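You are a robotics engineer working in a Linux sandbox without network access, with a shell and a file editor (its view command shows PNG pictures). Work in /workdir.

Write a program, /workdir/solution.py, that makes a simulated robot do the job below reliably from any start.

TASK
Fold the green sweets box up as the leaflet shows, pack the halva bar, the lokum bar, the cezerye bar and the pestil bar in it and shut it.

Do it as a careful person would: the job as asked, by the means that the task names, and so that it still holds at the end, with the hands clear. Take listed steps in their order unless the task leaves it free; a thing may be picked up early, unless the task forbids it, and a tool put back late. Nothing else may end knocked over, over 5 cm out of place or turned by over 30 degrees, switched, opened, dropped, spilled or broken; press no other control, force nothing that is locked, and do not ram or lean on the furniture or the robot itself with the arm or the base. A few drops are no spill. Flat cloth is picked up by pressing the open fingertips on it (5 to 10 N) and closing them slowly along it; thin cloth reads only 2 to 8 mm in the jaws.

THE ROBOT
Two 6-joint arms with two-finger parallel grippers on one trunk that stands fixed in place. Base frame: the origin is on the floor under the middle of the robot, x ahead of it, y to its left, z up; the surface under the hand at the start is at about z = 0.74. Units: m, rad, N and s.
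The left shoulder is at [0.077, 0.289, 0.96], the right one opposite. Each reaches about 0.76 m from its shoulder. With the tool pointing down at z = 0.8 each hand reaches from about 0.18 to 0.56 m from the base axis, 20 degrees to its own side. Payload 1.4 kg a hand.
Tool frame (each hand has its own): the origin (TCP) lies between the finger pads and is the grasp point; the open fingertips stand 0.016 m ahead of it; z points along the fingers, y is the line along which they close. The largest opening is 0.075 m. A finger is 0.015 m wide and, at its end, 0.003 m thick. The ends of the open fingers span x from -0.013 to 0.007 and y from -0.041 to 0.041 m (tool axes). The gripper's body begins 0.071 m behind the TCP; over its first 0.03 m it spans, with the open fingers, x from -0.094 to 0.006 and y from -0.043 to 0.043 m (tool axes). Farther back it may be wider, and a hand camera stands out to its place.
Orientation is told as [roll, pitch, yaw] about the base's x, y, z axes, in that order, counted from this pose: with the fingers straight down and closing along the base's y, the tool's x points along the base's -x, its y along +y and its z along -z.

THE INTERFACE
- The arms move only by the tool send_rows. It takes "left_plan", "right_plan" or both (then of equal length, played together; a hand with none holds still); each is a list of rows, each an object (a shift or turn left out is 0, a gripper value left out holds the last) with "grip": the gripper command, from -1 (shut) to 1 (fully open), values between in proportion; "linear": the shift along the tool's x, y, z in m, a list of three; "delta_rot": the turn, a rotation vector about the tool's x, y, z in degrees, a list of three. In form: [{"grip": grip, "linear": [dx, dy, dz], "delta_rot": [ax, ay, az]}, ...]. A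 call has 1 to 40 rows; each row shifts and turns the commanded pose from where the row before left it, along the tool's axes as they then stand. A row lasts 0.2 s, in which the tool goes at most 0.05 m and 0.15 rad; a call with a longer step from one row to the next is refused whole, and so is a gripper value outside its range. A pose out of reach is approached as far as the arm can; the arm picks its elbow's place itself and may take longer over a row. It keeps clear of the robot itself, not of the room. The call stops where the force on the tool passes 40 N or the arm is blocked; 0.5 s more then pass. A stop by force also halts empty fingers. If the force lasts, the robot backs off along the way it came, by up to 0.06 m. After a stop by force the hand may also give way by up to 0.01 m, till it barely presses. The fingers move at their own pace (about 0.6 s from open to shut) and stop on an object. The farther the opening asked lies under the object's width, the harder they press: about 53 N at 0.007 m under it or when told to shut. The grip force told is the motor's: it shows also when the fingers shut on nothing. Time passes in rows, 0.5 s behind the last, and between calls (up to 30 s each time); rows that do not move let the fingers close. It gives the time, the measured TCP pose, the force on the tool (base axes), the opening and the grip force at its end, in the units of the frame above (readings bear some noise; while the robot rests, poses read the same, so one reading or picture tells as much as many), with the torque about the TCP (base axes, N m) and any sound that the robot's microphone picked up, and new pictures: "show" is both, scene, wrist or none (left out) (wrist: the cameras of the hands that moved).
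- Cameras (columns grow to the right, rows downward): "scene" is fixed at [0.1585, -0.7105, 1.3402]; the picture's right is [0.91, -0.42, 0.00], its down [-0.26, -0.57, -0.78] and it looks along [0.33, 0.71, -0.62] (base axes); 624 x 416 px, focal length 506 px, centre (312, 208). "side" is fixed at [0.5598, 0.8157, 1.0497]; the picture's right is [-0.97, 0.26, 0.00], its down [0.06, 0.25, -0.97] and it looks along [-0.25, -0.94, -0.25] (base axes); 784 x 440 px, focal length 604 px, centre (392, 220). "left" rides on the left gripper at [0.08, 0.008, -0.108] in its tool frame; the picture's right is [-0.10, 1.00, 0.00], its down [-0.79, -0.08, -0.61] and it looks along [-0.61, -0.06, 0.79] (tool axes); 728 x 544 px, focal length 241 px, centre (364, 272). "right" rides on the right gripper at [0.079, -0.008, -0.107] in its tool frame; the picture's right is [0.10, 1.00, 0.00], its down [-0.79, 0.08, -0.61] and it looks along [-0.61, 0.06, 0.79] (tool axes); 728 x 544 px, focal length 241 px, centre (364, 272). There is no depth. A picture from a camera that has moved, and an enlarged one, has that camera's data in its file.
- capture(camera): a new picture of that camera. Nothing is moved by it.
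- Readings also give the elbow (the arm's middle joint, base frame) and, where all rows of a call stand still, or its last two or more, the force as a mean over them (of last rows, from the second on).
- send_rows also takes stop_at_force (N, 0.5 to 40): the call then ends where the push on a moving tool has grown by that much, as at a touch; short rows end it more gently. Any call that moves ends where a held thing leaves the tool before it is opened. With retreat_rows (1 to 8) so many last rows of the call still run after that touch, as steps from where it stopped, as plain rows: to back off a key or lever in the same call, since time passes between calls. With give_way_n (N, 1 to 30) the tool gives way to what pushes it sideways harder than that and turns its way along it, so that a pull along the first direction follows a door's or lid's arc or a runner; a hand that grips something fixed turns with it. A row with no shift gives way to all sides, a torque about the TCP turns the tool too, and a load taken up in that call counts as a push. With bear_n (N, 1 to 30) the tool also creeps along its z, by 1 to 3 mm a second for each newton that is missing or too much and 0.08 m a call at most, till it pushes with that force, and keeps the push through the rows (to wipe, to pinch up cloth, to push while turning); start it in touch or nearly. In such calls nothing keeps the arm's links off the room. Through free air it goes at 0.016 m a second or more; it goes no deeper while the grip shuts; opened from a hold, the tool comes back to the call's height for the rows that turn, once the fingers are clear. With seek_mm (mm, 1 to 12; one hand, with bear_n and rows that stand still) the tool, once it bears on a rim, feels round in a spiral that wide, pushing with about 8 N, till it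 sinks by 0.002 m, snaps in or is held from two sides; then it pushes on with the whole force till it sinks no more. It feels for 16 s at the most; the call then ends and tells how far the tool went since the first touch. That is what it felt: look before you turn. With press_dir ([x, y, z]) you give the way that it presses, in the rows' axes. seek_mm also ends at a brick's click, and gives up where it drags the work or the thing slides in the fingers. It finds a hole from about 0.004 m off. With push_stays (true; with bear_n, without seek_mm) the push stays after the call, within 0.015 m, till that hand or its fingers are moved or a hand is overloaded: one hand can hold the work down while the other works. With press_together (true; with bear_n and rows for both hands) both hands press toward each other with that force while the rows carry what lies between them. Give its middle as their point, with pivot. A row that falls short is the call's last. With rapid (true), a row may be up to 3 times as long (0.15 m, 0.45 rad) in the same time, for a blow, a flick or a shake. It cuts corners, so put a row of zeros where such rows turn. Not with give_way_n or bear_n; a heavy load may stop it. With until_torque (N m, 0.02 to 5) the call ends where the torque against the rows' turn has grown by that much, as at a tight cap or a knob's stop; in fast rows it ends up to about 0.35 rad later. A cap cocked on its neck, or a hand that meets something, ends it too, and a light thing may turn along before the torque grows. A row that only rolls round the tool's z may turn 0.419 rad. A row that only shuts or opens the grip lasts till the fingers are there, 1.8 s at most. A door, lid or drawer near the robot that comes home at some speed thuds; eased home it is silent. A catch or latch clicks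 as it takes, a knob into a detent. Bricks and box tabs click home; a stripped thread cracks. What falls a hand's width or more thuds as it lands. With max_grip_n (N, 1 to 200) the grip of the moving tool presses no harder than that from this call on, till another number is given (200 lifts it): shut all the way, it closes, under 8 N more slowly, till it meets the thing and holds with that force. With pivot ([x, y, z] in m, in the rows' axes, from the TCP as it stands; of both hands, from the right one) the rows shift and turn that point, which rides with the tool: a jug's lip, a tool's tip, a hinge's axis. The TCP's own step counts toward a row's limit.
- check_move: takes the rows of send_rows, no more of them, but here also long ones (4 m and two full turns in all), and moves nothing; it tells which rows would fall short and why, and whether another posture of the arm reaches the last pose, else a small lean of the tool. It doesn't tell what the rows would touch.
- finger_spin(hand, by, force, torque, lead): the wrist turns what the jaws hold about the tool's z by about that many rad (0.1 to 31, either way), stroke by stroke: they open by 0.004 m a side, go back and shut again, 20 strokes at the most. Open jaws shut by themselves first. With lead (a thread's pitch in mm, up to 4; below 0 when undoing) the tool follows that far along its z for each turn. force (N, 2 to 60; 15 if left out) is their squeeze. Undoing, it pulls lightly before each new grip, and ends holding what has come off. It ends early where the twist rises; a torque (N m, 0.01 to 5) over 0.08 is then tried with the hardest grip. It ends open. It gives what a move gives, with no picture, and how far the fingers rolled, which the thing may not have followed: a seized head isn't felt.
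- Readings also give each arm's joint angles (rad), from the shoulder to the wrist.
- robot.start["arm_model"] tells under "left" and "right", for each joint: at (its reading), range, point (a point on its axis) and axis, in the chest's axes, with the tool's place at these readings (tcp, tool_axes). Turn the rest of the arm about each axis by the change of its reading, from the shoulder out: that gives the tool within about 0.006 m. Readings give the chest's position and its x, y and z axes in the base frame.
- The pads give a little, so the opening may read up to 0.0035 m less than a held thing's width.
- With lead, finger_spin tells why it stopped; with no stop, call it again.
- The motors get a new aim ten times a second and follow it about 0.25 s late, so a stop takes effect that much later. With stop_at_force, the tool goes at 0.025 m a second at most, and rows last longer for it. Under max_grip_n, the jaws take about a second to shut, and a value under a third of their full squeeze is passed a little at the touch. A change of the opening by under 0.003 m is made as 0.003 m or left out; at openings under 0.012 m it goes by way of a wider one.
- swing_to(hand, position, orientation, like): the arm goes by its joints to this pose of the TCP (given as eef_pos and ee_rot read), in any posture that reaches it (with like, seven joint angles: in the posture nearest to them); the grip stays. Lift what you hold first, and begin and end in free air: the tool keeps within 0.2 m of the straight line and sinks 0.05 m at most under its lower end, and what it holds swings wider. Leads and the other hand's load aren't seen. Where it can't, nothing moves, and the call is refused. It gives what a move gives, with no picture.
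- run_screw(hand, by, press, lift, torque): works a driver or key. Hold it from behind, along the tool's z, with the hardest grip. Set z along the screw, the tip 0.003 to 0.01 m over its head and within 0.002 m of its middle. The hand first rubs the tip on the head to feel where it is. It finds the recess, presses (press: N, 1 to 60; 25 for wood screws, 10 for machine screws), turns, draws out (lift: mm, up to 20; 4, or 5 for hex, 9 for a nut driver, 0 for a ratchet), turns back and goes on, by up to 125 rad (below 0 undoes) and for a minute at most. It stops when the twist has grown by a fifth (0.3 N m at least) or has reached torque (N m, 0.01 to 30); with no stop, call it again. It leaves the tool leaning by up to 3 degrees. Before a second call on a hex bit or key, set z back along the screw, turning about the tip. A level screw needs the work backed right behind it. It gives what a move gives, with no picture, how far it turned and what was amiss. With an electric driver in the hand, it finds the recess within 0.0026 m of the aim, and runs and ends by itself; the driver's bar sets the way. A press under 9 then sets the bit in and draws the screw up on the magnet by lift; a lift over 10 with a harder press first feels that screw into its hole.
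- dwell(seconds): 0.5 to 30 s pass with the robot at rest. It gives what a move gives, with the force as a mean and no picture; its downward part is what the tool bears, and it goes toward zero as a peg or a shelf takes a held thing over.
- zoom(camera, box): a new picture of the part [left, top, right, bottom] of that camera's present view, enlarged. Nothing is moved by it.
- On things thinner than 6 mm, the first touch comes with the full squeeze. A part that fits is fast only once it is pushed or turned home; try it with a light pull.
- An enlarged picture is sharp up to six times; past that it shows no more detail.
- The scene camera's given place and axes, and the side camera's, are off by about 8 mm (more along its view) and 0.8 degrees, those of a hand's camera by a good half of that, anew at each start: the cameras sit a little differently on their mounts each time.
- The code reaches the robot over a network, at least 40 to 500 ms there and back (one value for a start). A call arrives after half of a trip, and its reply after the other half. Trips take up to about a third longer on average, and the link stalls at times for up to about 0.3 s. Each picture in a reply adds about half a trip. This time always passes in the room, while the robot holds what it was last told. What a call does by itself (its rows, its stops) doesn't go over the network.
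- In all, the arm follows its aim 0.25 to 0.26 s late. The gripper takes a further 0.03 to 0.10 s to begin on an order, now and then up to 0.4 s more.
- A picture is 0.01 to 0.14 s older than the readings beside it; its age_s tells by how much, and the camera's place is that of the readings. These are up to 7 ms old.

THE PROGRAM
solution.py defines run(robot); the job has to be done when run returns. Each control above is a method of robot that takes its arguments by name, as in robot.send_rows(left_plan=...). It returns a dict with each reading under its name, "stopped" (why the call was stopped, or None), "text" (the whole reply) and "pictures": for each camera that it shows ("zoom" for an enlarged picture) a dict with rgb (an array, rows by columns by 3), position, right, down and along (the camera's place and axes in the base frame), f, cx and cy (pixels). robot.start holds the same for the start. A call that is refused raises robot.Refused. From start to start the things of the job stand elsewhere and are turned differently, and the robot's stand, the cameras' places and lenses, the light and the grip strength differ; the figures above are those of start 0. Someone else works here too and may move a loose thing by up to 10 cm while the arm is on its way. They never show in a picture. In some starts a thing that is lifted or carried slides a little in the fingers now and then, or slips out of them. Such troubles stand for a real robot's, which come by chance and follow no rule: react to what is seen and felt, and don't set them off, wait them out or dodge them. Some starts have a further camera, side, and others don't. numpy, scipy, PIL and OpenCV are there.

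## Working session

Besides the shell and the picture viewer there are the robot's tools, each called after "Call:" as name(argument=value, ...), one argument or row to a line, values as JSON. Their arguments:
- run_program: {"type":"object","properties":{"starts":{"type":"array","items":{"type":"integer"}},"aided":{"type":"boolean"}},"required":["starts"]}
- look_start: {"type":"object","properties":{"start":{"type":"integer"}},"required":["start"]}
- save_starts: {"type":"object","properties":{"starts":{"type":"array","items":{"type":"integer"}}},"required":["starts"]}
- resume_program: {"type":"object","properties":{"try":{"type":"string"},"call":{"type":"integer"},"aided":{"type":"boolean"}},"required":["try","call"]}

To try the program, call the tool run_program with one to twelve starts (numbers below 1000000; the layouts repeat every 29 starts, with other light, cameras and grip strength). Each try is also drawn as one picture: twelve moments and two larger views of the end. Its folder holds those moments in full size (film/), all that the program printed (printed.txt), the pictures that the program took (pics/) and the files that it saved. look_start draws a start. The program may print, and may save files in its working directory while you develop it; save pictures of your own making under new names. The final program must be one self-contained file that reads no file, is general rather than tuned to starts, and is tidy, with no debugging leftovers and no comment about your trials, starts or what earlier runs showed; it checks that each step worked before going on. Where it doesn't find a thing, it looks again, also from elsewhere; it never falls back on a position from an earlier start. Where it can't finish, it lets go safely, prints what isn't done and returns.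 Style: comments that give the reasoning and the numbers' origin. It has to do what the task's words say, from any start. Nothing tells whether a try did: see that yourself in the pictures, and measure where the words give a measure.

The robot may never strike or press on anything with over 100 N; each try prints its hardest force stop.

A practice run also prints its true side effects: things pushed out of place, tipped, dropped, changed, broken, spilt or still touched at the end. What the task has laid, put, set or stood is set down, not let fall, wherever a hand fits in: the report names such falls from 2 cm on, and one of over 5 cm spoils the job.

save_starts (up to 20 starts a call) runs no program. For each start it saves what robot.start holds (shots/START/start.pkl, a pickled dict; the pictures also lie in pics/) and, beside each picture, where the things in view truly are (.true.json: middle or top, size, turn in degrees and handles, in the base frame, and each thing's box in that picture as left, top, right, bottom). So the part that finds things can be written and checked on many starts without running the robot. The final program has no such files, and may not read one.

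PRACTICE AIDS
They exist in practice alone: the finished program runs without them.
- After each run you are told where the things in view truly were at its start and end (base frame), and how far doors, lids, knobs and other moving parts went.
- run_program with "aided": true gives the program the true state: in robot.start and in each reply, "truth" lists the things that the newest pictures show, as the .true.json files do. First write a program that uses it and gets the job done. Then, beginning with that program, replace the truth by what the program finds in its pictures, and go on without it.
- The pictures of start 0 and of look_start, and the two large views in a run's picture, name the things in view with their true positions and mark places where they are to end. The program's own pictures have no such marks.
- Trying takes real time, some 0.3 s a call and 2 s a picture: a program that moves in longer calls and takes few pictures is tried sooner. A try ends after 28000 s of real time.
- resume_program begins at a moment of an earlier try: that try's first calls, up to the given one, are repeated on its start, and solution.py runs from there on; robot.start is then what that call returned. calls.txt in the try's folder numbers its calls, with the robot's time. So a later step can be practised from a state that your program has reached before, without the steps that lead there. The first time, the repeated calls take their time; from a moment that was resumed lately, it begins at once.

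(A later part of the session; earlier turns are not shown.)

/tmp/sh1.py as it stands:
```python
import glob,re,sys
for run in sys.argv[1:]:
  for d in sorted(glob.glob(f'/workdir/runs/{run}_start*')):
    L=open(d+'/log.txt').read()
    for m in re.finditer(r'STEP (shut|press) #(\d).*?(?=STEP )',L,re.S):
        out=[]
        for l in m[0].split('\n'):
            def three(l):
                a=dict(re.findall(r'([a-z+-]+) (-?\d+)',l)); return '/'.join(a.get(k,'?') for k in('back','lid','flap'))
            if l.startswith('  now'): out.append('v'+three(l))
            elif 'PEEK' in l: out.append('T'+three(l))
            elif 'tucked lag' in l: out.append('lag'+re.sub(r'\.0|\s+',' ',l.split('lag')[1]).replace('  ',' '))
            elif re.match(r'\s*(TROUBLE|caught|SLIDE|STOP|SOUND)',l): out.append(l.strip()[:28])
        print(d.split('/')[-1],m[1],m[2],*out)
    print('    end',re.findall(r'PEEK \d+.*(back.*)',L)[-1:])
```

```bash
cd /workdir && sed -i 's/STEP (shut|press) #/STEP (shut|press|flap again|raise|lift) #/' /tmp/sh1.py && python3 /tmp/sh1.py 108 | sed 's/108_start//; s/lag \[[^]]*\] \[[^]]*\]//' ; for d in runs/108_*; do echo $d; grep -E "STEP .* back|TRUE BARS|laid|SABOTAGE|bar now" $d/log.txt | sed 's/\.0//g; s/array//; s/call.*//; s/, /,/g; s/  */ /g' | tr '\n' ';' | cut -c1-1100; echo; done
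```

```text
1002 lift 1 SLIDE 0.54 [ 0.011 -0.013 34 v?/?/63 v23/?/62
1002 raise 1 v48/22/63
1002 shut 1 v95/49/62 v87/59/62 T82/64/61 TROUBLE the lid does not sta v53/50/59
1002 flap again 1 v15/29/71
1002 raise 2 v28/30/72
1002 shut 2 v90/62/68 v95/74/121 T88/82/122  v83/60/79 T80/63/79 TROUBLE the lid does not sta v52/49/81
1002 shut 3 v88/59/84 v90/78/119 T86/84/116  v89/63/86 T83/68/79 TROUBLE the lid does not sta v54/51/80
1002 shut 4 v88/59/87 v93/74/117 T86/82/106  v89/80/94 T86/82/92 v89/81/92
1002 press 1 v89/69/98
1002 flap again 2 TROUBLE no clear way v56/45/98
1002 shut 5 v88/63/91 v88/76/114 T86/79/112  v91/78/91 T86/82/92 v90/78/109
1002 press 2 v89/67/100
1002 shut 6 TROUBLE out of reach v62/42/100
1002 flap again 3 SLIDE 0.34 [ -0.013  -0.011  v59/44/100 v11/24/77
1002 raise 3 v29/26/77
    end ['back 28 lid 26 flap 75 wing+ 90 wing- 90 0']
1005 lift 1 SLIDE -9 [ -0.004   0.043 -5 v?/?/71 v5/-2/70
1005 lift 2 v22/?/72
1005 raise 1 SLIDE -0.24 [ 0.017  0.    4 v22/?/73 v47/21/72
1005 shut 1 v93/53/78 v84/64/60 T82/65/59 TROUBLE the lid does not sta v54/48/60
1005 shut 2 v85/64/61 v90/76/105 T85/78/90 caught [ 2.5  2.3 -3.7]  v83/64/74 T82/64/74 TROUBLE the lid does not sta v52/50/71
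1005 flap again 1 v15/26/74
1005 raise 2 v27/28/72
1005 shut 3 v88/65/73 v90/75/122 T86/80/119 caught [ 1.4  1.7 -2.7]  v85/64/79 T83/66/78 TROUBLE the lid does not sta v54/50/79
1005 shut 4 v83/64/83 v87/80/104 T86/81/113  v83/64/77 T82/64/78 TROUBLE the lid does not sta v54/50/78
1005 flap again 2 v13/28/72
1005 raise 3 v12/31/76
1005 raise 4 v38/19/78
1005 shut 5 v89/59/83 v89/82/119 T86/85/102  v88/64/86 T83/68/79 TROUBLE the lid does not sta v55/52/79
1005 shut 6 v88/62/76 v91/76/113 T86/82/108  v88/84/92 T86/86/91 v88/84/92
1005 press 1 v89/88/95
    end ['back 87 lid 88 flap 90 side+ 92 wing+ 92 side- 92 wing- 90 0']
1008 lift 1 v16/3/71
1008 raise 1 v54/11/?
1008 flap again 1 v19/18/70
1008 raise 2 SLIDE -9 [ 0.004 -0.001 38.9 v17/18/71 v46/20/71
1008 shut 1 v95/50/75 v81/55/60 T77/59/60 TROUBLE the lid does not sta v53/45/60
1008 shut 2 v92/54/61 v91/74/121 T86/80/119 caught [ 1.5  1.1 -3.4]  v93/84/88 T86/85/91 v92/80/89
1008 press 1 v91/95/96
    end ['back 87 lid 88 flap 90 side+ 89 wing+ 88 side- 90 wing- 90 0']
1011 lift 1 SLIDE 0.45 [ -0.009  -0.003  v?/?/73 v17/3/73
1011 raise 1 v46/22/73
1011 shut 1 v94/50/74 v88/62/60 T83/67/60 TROUBLE the lid does not sta v55/47/63
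1011 shut 2 v90/57/58 v91/72/101 T86/84/92  v87/92/88 T87/93/86 v87/92/88
    end ['back 87 lid 93 flap 86 side+ 90 side- 90 wing- 90 0']
1014 lift 1 SLIDE -9 [ 0.011 -0.079 24.8 v?/?/72 v23/?/71
1014 raise 1 v51/16/72
1014 shut 1 v91/56/57 v84/65/56 T83/66/56 TROUBLE the lid does not sta v55/48/59
1014 flap again 1 v14/24/79
1014 raise 2 v25/31/80
1014 shut 2 v85/66/65 v88/84/115 T86/86/106 caught [ 1.   0.9 -3.4]  v89/87/88 T87/88/90 v89/87/88
1014 press 1 v88/87/93
1014 press 2 v89/86/93
    end ['back 87 lid 87 flap 90 side+ 90 wing+ 88 side- 90 wing- 89 0']
1015 lift 1 SLIDE 0.43 [-0.009  0.078 -0 v?/?/66 v20/4/66
1015 raise 1 v47/22/61
1015 shut 1 v96/49/65 v88/60/52 T82/65/52 TROUBLE the lid does not sta v57/44/58
1015 flap again 1 v12/27/72
1015 raise 2 v34/26/73
1015 shut 2 v87/64/72 v92/76/119 T86/82/114  v85/95/88 T87/96/84 v85/94/88
    end ['back 87 lid 96 flap 84 side+ 90 wing+ 88 side- 90 wing- 88 0']
1016 lift 1 v20/5/66
1016 raise 1 v50/17/69
1016 shut 1 v94/54/66 v83/65/54 T82/65/54 TROUBLE the lid does not sta v56/47/60
1016 flap again 1 v12/28/71
1016 raise 2 v17/25/71
1016 raise 3 v36/22/75
1016 shut 2 v87/63/76 v93/77/118 T86/82/107  v93/87/91 T87/94/86 v93/86/93
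    end ['back 87 lid 94 flap 86 side+ 89 side- 89 wing- 88 0']
1017 lift 1 v18/?/68
1017 raise 1 v43/8/68
1017 shut 1 SLIDE 0.15 [ 0.129  0.062 60 TROUBLE the box has moved v39/8/67
1017 raise 2 v49/18/69
1017 shut 2 v92/55/66 v85/64/56 T83/66/56 TROUBLE the lid does not sta v57/47/59
1017 flap again 1 v14/28/68
1017 raise 3 v28/28/71
1017 shut 3 v87/64/72 v92/76/122 T86/82/117  v87/94/91 T87/96/84 v87/94/88
    end ['back 87 lid 96 flap 84 side+ 90 wing+ 89 side- 90 wing- 90 0']
1018 lift 1 v22/3/63
1018 raise 1 v48/19/63
1018 shut 1 v93/51/64 v84/63/57 T82/64/57 TROUBLE the lid does not sta v54/47/59
1018 flap again 1 v12/27/72
1018 raise 2 v16/30/75
1018 raise 3 v21/23/73
1018 raise 4 v33/30/74
1018 shut 2 v89/60/78 v91/75/113 T86/80/110  v98/80/90 T87/91/88 v89/87/91
1018 press 1 v91/88/92
    end ['back 88 lid 95 flap 84 side+ 90 wing+ 88 side- 90 0']
1020 lift 1 SLIDE -9 [ -0.08    0.086 -2 v?/?/72 v21/4/72
1020 raise 1 v47/21/68
1020 shut 1 v96/55/57 v88/63/56 T83/68/57 TROUBLE the lid does not sta v54/48/58
1020 flap again 1 v13/28/72
1020 raise 2 v26/29/73
1020 shut 2 v87/62/73 v89/78/112 T86/81/110  v88/89/86 T87/90/88 v88/89/84
    end ['back 87 lid 90 flap 88 side+ 90 wing+ 88 side- 90 wing- 88 0']
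1022 lift 1 SLIDE -9 [ 0.007  0.101 -2.1 v?/?/73 v22/6/73
1022 raise 1 v49/21/74
1022 shut 1 v94/51/74 v83/60/60 T81/63/59 TROUBLE the lid does not sta v54/46/61
1022 shut 2 v85/63/61 v91/72/86 T85/78/79 TROUBLE the flap has missed  v55/48/59
1022 flap again 1 v14/28/70
1022 raise 2 v34/31/71
1022 shut 3 v87/60/71 v88/82/116 T86/84/114  v86/91/91 T87/96/84 v87/91/93
    end ['back 87 lid 96 flap 84 side+ 90 wing+ 88 side- 90 wing- 88 0']
1024 lift 1 v15/6/70
1024 raise 1 v50/16/72
1024 shut 1 v94/51/74 v93/71/122 T90/74/120  v87/93/41 T88/95/85 v88/93/45
    end ['back 88 lid 95 flap 85 side+ 90 wing+ 90 side- 90 wing- 90 0']
runs/108_start1002
 laid [[-60,-33],[-57,52]];SABOTAGE bar; laid [[-18,-41],[-18,44]]; laid [[25,375],[26,290]]; laid [[19,46],[18,-39]]; laid [[56,55],[52,-30]];SABOTAGE flap; bar now halva -58.502984255214756 9.747027686233277 [(([-64., 5., 8.]),0.53)]; bar now lokum -18.30086013614791 1.3453369407905775 [(([-27., -2., 8.]),0.51)]; bar now cezerye 18.531784152918007 3217356230239467 [(([14.,14., 8.]),0.53)]; bar now pestil 53.98592806008723 12.562314696032512 [(([55.,23., 8.]),0.47)]; bar now halva -58.502984255214756 9.747027686233277 [(([-67.,-15., 9.]),0.55)]; bar now lokum -18.30086013614791 1.3453369407905775 [(([-23.,-18., 9.]),0.56)]; bar now cezerye 18.531784152918007 3217356230239467 [(([18.,-3., 9.]),0.58)]; bar now pestil 53.98592806008723 12.562314696032512 [(([57.,-5., 9.]),0.48)];

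runs/108_start1005
 laid [[19,45],[18,-40]];SABOTAGE bar; laid [[-18,30],[-20,-55]];STEP lokum back #1 ; TRUE BARS {'halva ': [23,9,10],'lokum ': [-18,-8,10],'cezery': [114,-280,7],'pestil': [309,-221,7]}; laid [[-16,-32],[-16,53]]; TRUE BARS {'halva ': [23,9,10],'lokum ': [-17,9,10],'cezery': [114,-280,7],'pestil': [309,-221,7]}; laid [[58,-31],[60,54]]; laid [[177,-242],[194,-158]]; laid [[-61,-36],[-62,49]];SABOTAGE flap; bar now halva 18.538152680336765 2.9175124934032723 [(([ 21.,-20., 7.]),0.48)]; bar now lokum -15.564225705296915 10.200808604581606 [(([-17.,-16., 7.]),0.46)]; bar now cezerye 595928266940376 11.866887793289115 [(([51.,-6., 7.]),0.61)]; bar now pestil -61.70047640637647 6.2708327855876504 [(([-68., -3., 7.]),0.44)]; bar now halva 18.538152680336765 2.9175124934032723 [(([ 29.,-17., 7.]),0.48)]; bar now lokum -15.564225705296915 10.200808604581606 [(([-17.,-16., 7.]),0.46)]; bar now cezerye 595928266940376 11.866887793289115 [(([51.,-6., 7.]),0.59)]; bar now pestil -61.70047640637647 6.2708327855876504 [(([-68., -2., 7.]),0.45)];

runs/108_start1008
 laid [[270,-21],[192,-55]]; laid [[25,51],[25,-34]];SABOTAGE bar; laid [[-56,37],[-55,-48]];STEP lokum back #1 ; TRUE BARS {'halva ': [24,5,10],'lokum ': [-56,-8,10],'cezery': [22,308,7],'pestil': [-180,291,7]}; laid [[-56,35],[-56,-50]]; TRUE BARS {'halva ': [24,5,11],'lokum ': [-56,-8,11],'cezery': [22,308,7],'pestil': [-180,291,7]};STEP lokum back #2 ; TRUE BARS {'halva ': [24,5,11],'lokum ': [-56,-8,11],'cezery': [22,308,7],'pestil': [-180,291,7]}; laid [[-59,46],[-60,-39]]; TRUE BARS {'halva ': [24,6,11],'lokum ': [-57,4,11],'cezery': [22,309,7],'pestil': [-181,291,7]}; laid [[-168,136],[-226,198]]; laid [[-23,39],[-23,-46]]; laid [[60,39],[60,-46]]; bar now halva 24.74794590132826 80854514440104 [(([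 17.,-16., 9.]),0.5)]; bar now lokum -59.40972145893254 369495308290506 [(([-62.,-23., 9.]),0.59)]; bar now cezerye -23.14048685011582 -3.8733551489232383 [(([-21., 2., 9.]),0.62)]; bar now pestil 59.63790624272123 -3.124722574895859 [(([50.,-9., 9.]),0.44)];SABOTAGE flap;

runs/108_start1011
 laid [[61,44],[61,-41]];SABOTAGE bar; laid [[22,30],[20,-54]];STEP lokum back #1 ; TRUE BARS {'halva ': [62,4,10],'lokum ': [21,-9,10],'cezery': [-241,-192,7],'pestil': [-82,-301,7]};STEP lokum back #2 ; TRUE BARS {'halva ': [62,4,10],'lokum ': [21,-9,10],'cezery': [-241,-192,7],'pestil': [-82,-301,7]}; laid [[22,53],[22,-32]]; TRUE BARS {'halva ': [62,4,10],'lokum ': [23,8,10],'cezery': [-241,-192,7],'pestil': [-82,-301,7]}; laid [[-23,33],[-20,-52]];STEP cezerye back #1 ; TRUE BARS {'halva ': [62,4,10],'lokum ': [23,8,10],'cezery': [-24,2,10],'pestil': [-82,-301,7]}; laid [[-25,59],[-26,-26]]; TRUE BARS {'halva ': [62,4,10],'lokum ': [23,8,10],'cezery': [-23,14,10],'pestil': [-82,-301,7]}; laid [[-57,50],[-55,-34]];SABOTAGE flap;

runs/108_start1014
 laid [[-16,38],[-14,-47]];SABOTAGE bar; laid [[20,-36],[17,49]]; laid [[62,32],[60,-53]];STEP cezerye back #1 ; TRUE BARS {'halva ': [-24,-0,10],'lokum ': [19,-14,10],'cezery': [63,7,10],'pestil': [-181,260,7]}; laid [[66,-22],[68,63]]; TRUE BARS {'halva ': [-24,-0,10],'lokum ': [19,-14,10],'cezery': [63,19,10],'pestil': [-181,260,7]}; laid [[-64,43],[-60,-42]];SABOTAGE flap; bar now halva -1523462809330631 -4.1153084855817745 [(([-19., 6., 6.]),0.49)]; bar now lokum 18.101029424889845 6.578598645463462 [(([ 26.,-12., 6.]),0.41)]; bar now cezerye 671025985678578 20.377739870507206 [(([ 70.,-35., 6.]),0.42)]; bar now pestil -61.95970135046301 0.7702240578996538 [(([-65., -1., 6.]),0.47)];

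runs/108_start1015
 laid [[62,46],[60,-39]];SABOTAGE bar; laid [[19,30],[20,-55]];STEP lokum back #1 ; TRUE BARS {'halva ': [62,11,10],'lokum ': [20,-10,10],'cezery': [-13,-277,7],'pestil': [134,-207,7]}; laid [[24,-31],[25,54]]; TRUE BARS {'halva ': [62,11,10],'lokum ': [26,12,10],'cezery': [-13,-277,7],'pestil': [134,-207,7]}; laid [[-19,-22],[-19,63]]; laid [[-57,-35],[-57,50]];SABOTAGE flap; bar now halva 61.13300651008434 3.973691083979894 [(([65., 7., 8.]),0.53)]; bar now lokum 24.430881794051373 11.702211407617066 [(([31.,16., 8.]),0.49)]; bar now cezerye -18.993081361781627 20.770223578291777 [(([-40., 49., 8.]),0.37)]; bar now pestil -57.26984455373206 7.9446758196032725 [(([-40., 50., 8.]),0.4)];

runs/108_start1016
 laid [[-143,423],[-90,489]]; laid [[57,43],[57,-42]];SABOTAGE bar; laid [[22,31],[21,-54]];STEP lokum back #1 ; TRUE BARS {'halva ': [64,2,10],'lokum ': [21,-6,10],'cezery': [-84,-191,7],'pestil': [90,-255,7]}; laid [[23,-22],[23,63]]; TRUE BARS {'halva ': [64,2,10],'lokum ': [25,19,10],'cezery': [-84,-191,7],'pestil': [90,-255,7]}; laid [[-21,-28],[-22,57]]; laid [[-60,-36],[-60,49]];SABOTAGE flap; bar now halva 574774986222836 0.3545260707999631 [(([ 91.,-16., 8.]),0.51)]; bar now lokum 23.32101731585368 20.758365486088437 [(([25.,17., 8.]),0.51)]; bar now cezerye -21.800537412613323 14.157771030497617 [(([-26., 4., 8.]),0.55)]; bar now pestil -59.771139440613034 6.799146724042103 [(([-48.,-17., 8.]),0.45)];

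runs/108_start1017
 laid [[-198,185],[-192,270]]; laid [[-196,135],[-223,215]]; laid [[-193,144],[-227,222]]; laid [[58,-37],[58,48]];SABOTAGE bar; laid [[20,-44],[18,41]]; laid [[-16,-40],[-18,45]]; laid [[-57,-32],[-57,53]];SABOTAGE flap; bar now halva 57.5789479806072 5.763761379330717 [(([59., 8., 8.]),0.52)]; bar now lokum 19.12037429072431 -1.7429309487984384 [(([26.,-9., 8.]),0.49)]; bar now cezerye -17.2872577828309 2.8037054173664337 [(([-14., 3., 8.]),0.5)]; bar now pestil -56.78381565019914 10.498475876487795 [(([-46., 8., 8.]),0.47)];

runs/108_start1018
 laid [[-288,118],[-224,175]]; laid [[16,-32],[16,53]];SABOTAGE bar; laid [[-21,-52],[-21,33]];STEP lokum back #1 ; TRUE BARS {'halva ': [21,6,10],'lokum ': [-21,-6,10],'cezery': [-24,-284,7],'pestil': [163,-141,7]}; laid [[-21,-29],[-21,56]]; TRUE BARS {'halva ': [21,6,10],'lokum ': [-19,13,10],'cezery': [-24,-284,7],'pestil': [163,-141,7]}; laid [[-5,-254],[60,-199]]; laid [[61,-41],[61,44]]; laid [[-60,-36],[-61,49]];SABOTAGE flap; bar now halva 16.16825339565547 10.258645084744796 [(([16., 5., 8.]),0.53)]; bar now lokum -2192963683890265 13.414783882745441 [(([-20., 20., 8.]),0.56)]; bar now cezerye 60.76353238401079 1.1829471127328404 [(([52., 7., 8.]),0.51)]; bar now pestil -60.588856286597306 6.373975811392217 [(([-60., 20., 8.]),0.58)];

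runs/108_start1020
 laid [[19,41],[18,-44]];SABOTAGE bar; laid [[-20,27],[-23,-58]];STEP lokum back #1 ; TRUE BARS {'halva ': [21,2,10],'lokum ': [-21,-12,10],'cezery': [-181,-273,7],'pestil': [37,-234,7]}; laid [[-20,-30],[-17,55]]; TRUE BARS {'halva ': [21,2,10],'lokum ': [-20,14,10],'cezery': [-181,-273,7],'pestil': [37,-234,7]}; laid [[-148,-210],[-63,-212]]; laid [[59,-27],[60,58]]; laid [[-59,-33],[-59,52]];SABOTAGE flap; bar now halva 18.20368837378765 -1.2776202913843697 [(([12., 8., 8.]),0.45)]; bar now lokum -18.396163431702888 12.859169651006289 [(([-19., 17., 8.]),0.4)]; bar now cezerye 59.383075606848 1511749978469378 [(([51.,14., 8.]),0.55)]; bar now pestil -59.303051401617076 962631064066636 [(([-58., 6., 8.]),0.43)];

runs/108_start1022
 laid [[62,-28],[62,57]];SABOTAGE bar; laid [[-41,335],[35,372]]; laid [[-22,-38],[-22,47]]; laid [[19,-33],[20,52]]; laid [[-59,-37],[-59,48]];SABOTAGE flap; bar now halva 620947194699648 14.908650705142508 [(([ 67.,-11., 7.]),0.55)]; bar now lokum -22.223832688373108 4.636275471136376 [(([-13., 12., 7.]),0.51)]; bar now cezerye 19.677548583660965 9.223991740000244 [(([11.,13., 7.]),0.51)]; bar now pestil -59.20340318054941 5.194851969626431 [(([-60., 29., 7.]),0.45)];

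runs/108_start1024
 laid [[161,-158],[113,-87]]; laid [[-56,40],[-56,-45]];SABOTAGE bar; laid [[-23,47],[-25,-38]]; laid [[22,43],[23,-42]]; laid [[59,49],[59,-36]];
```

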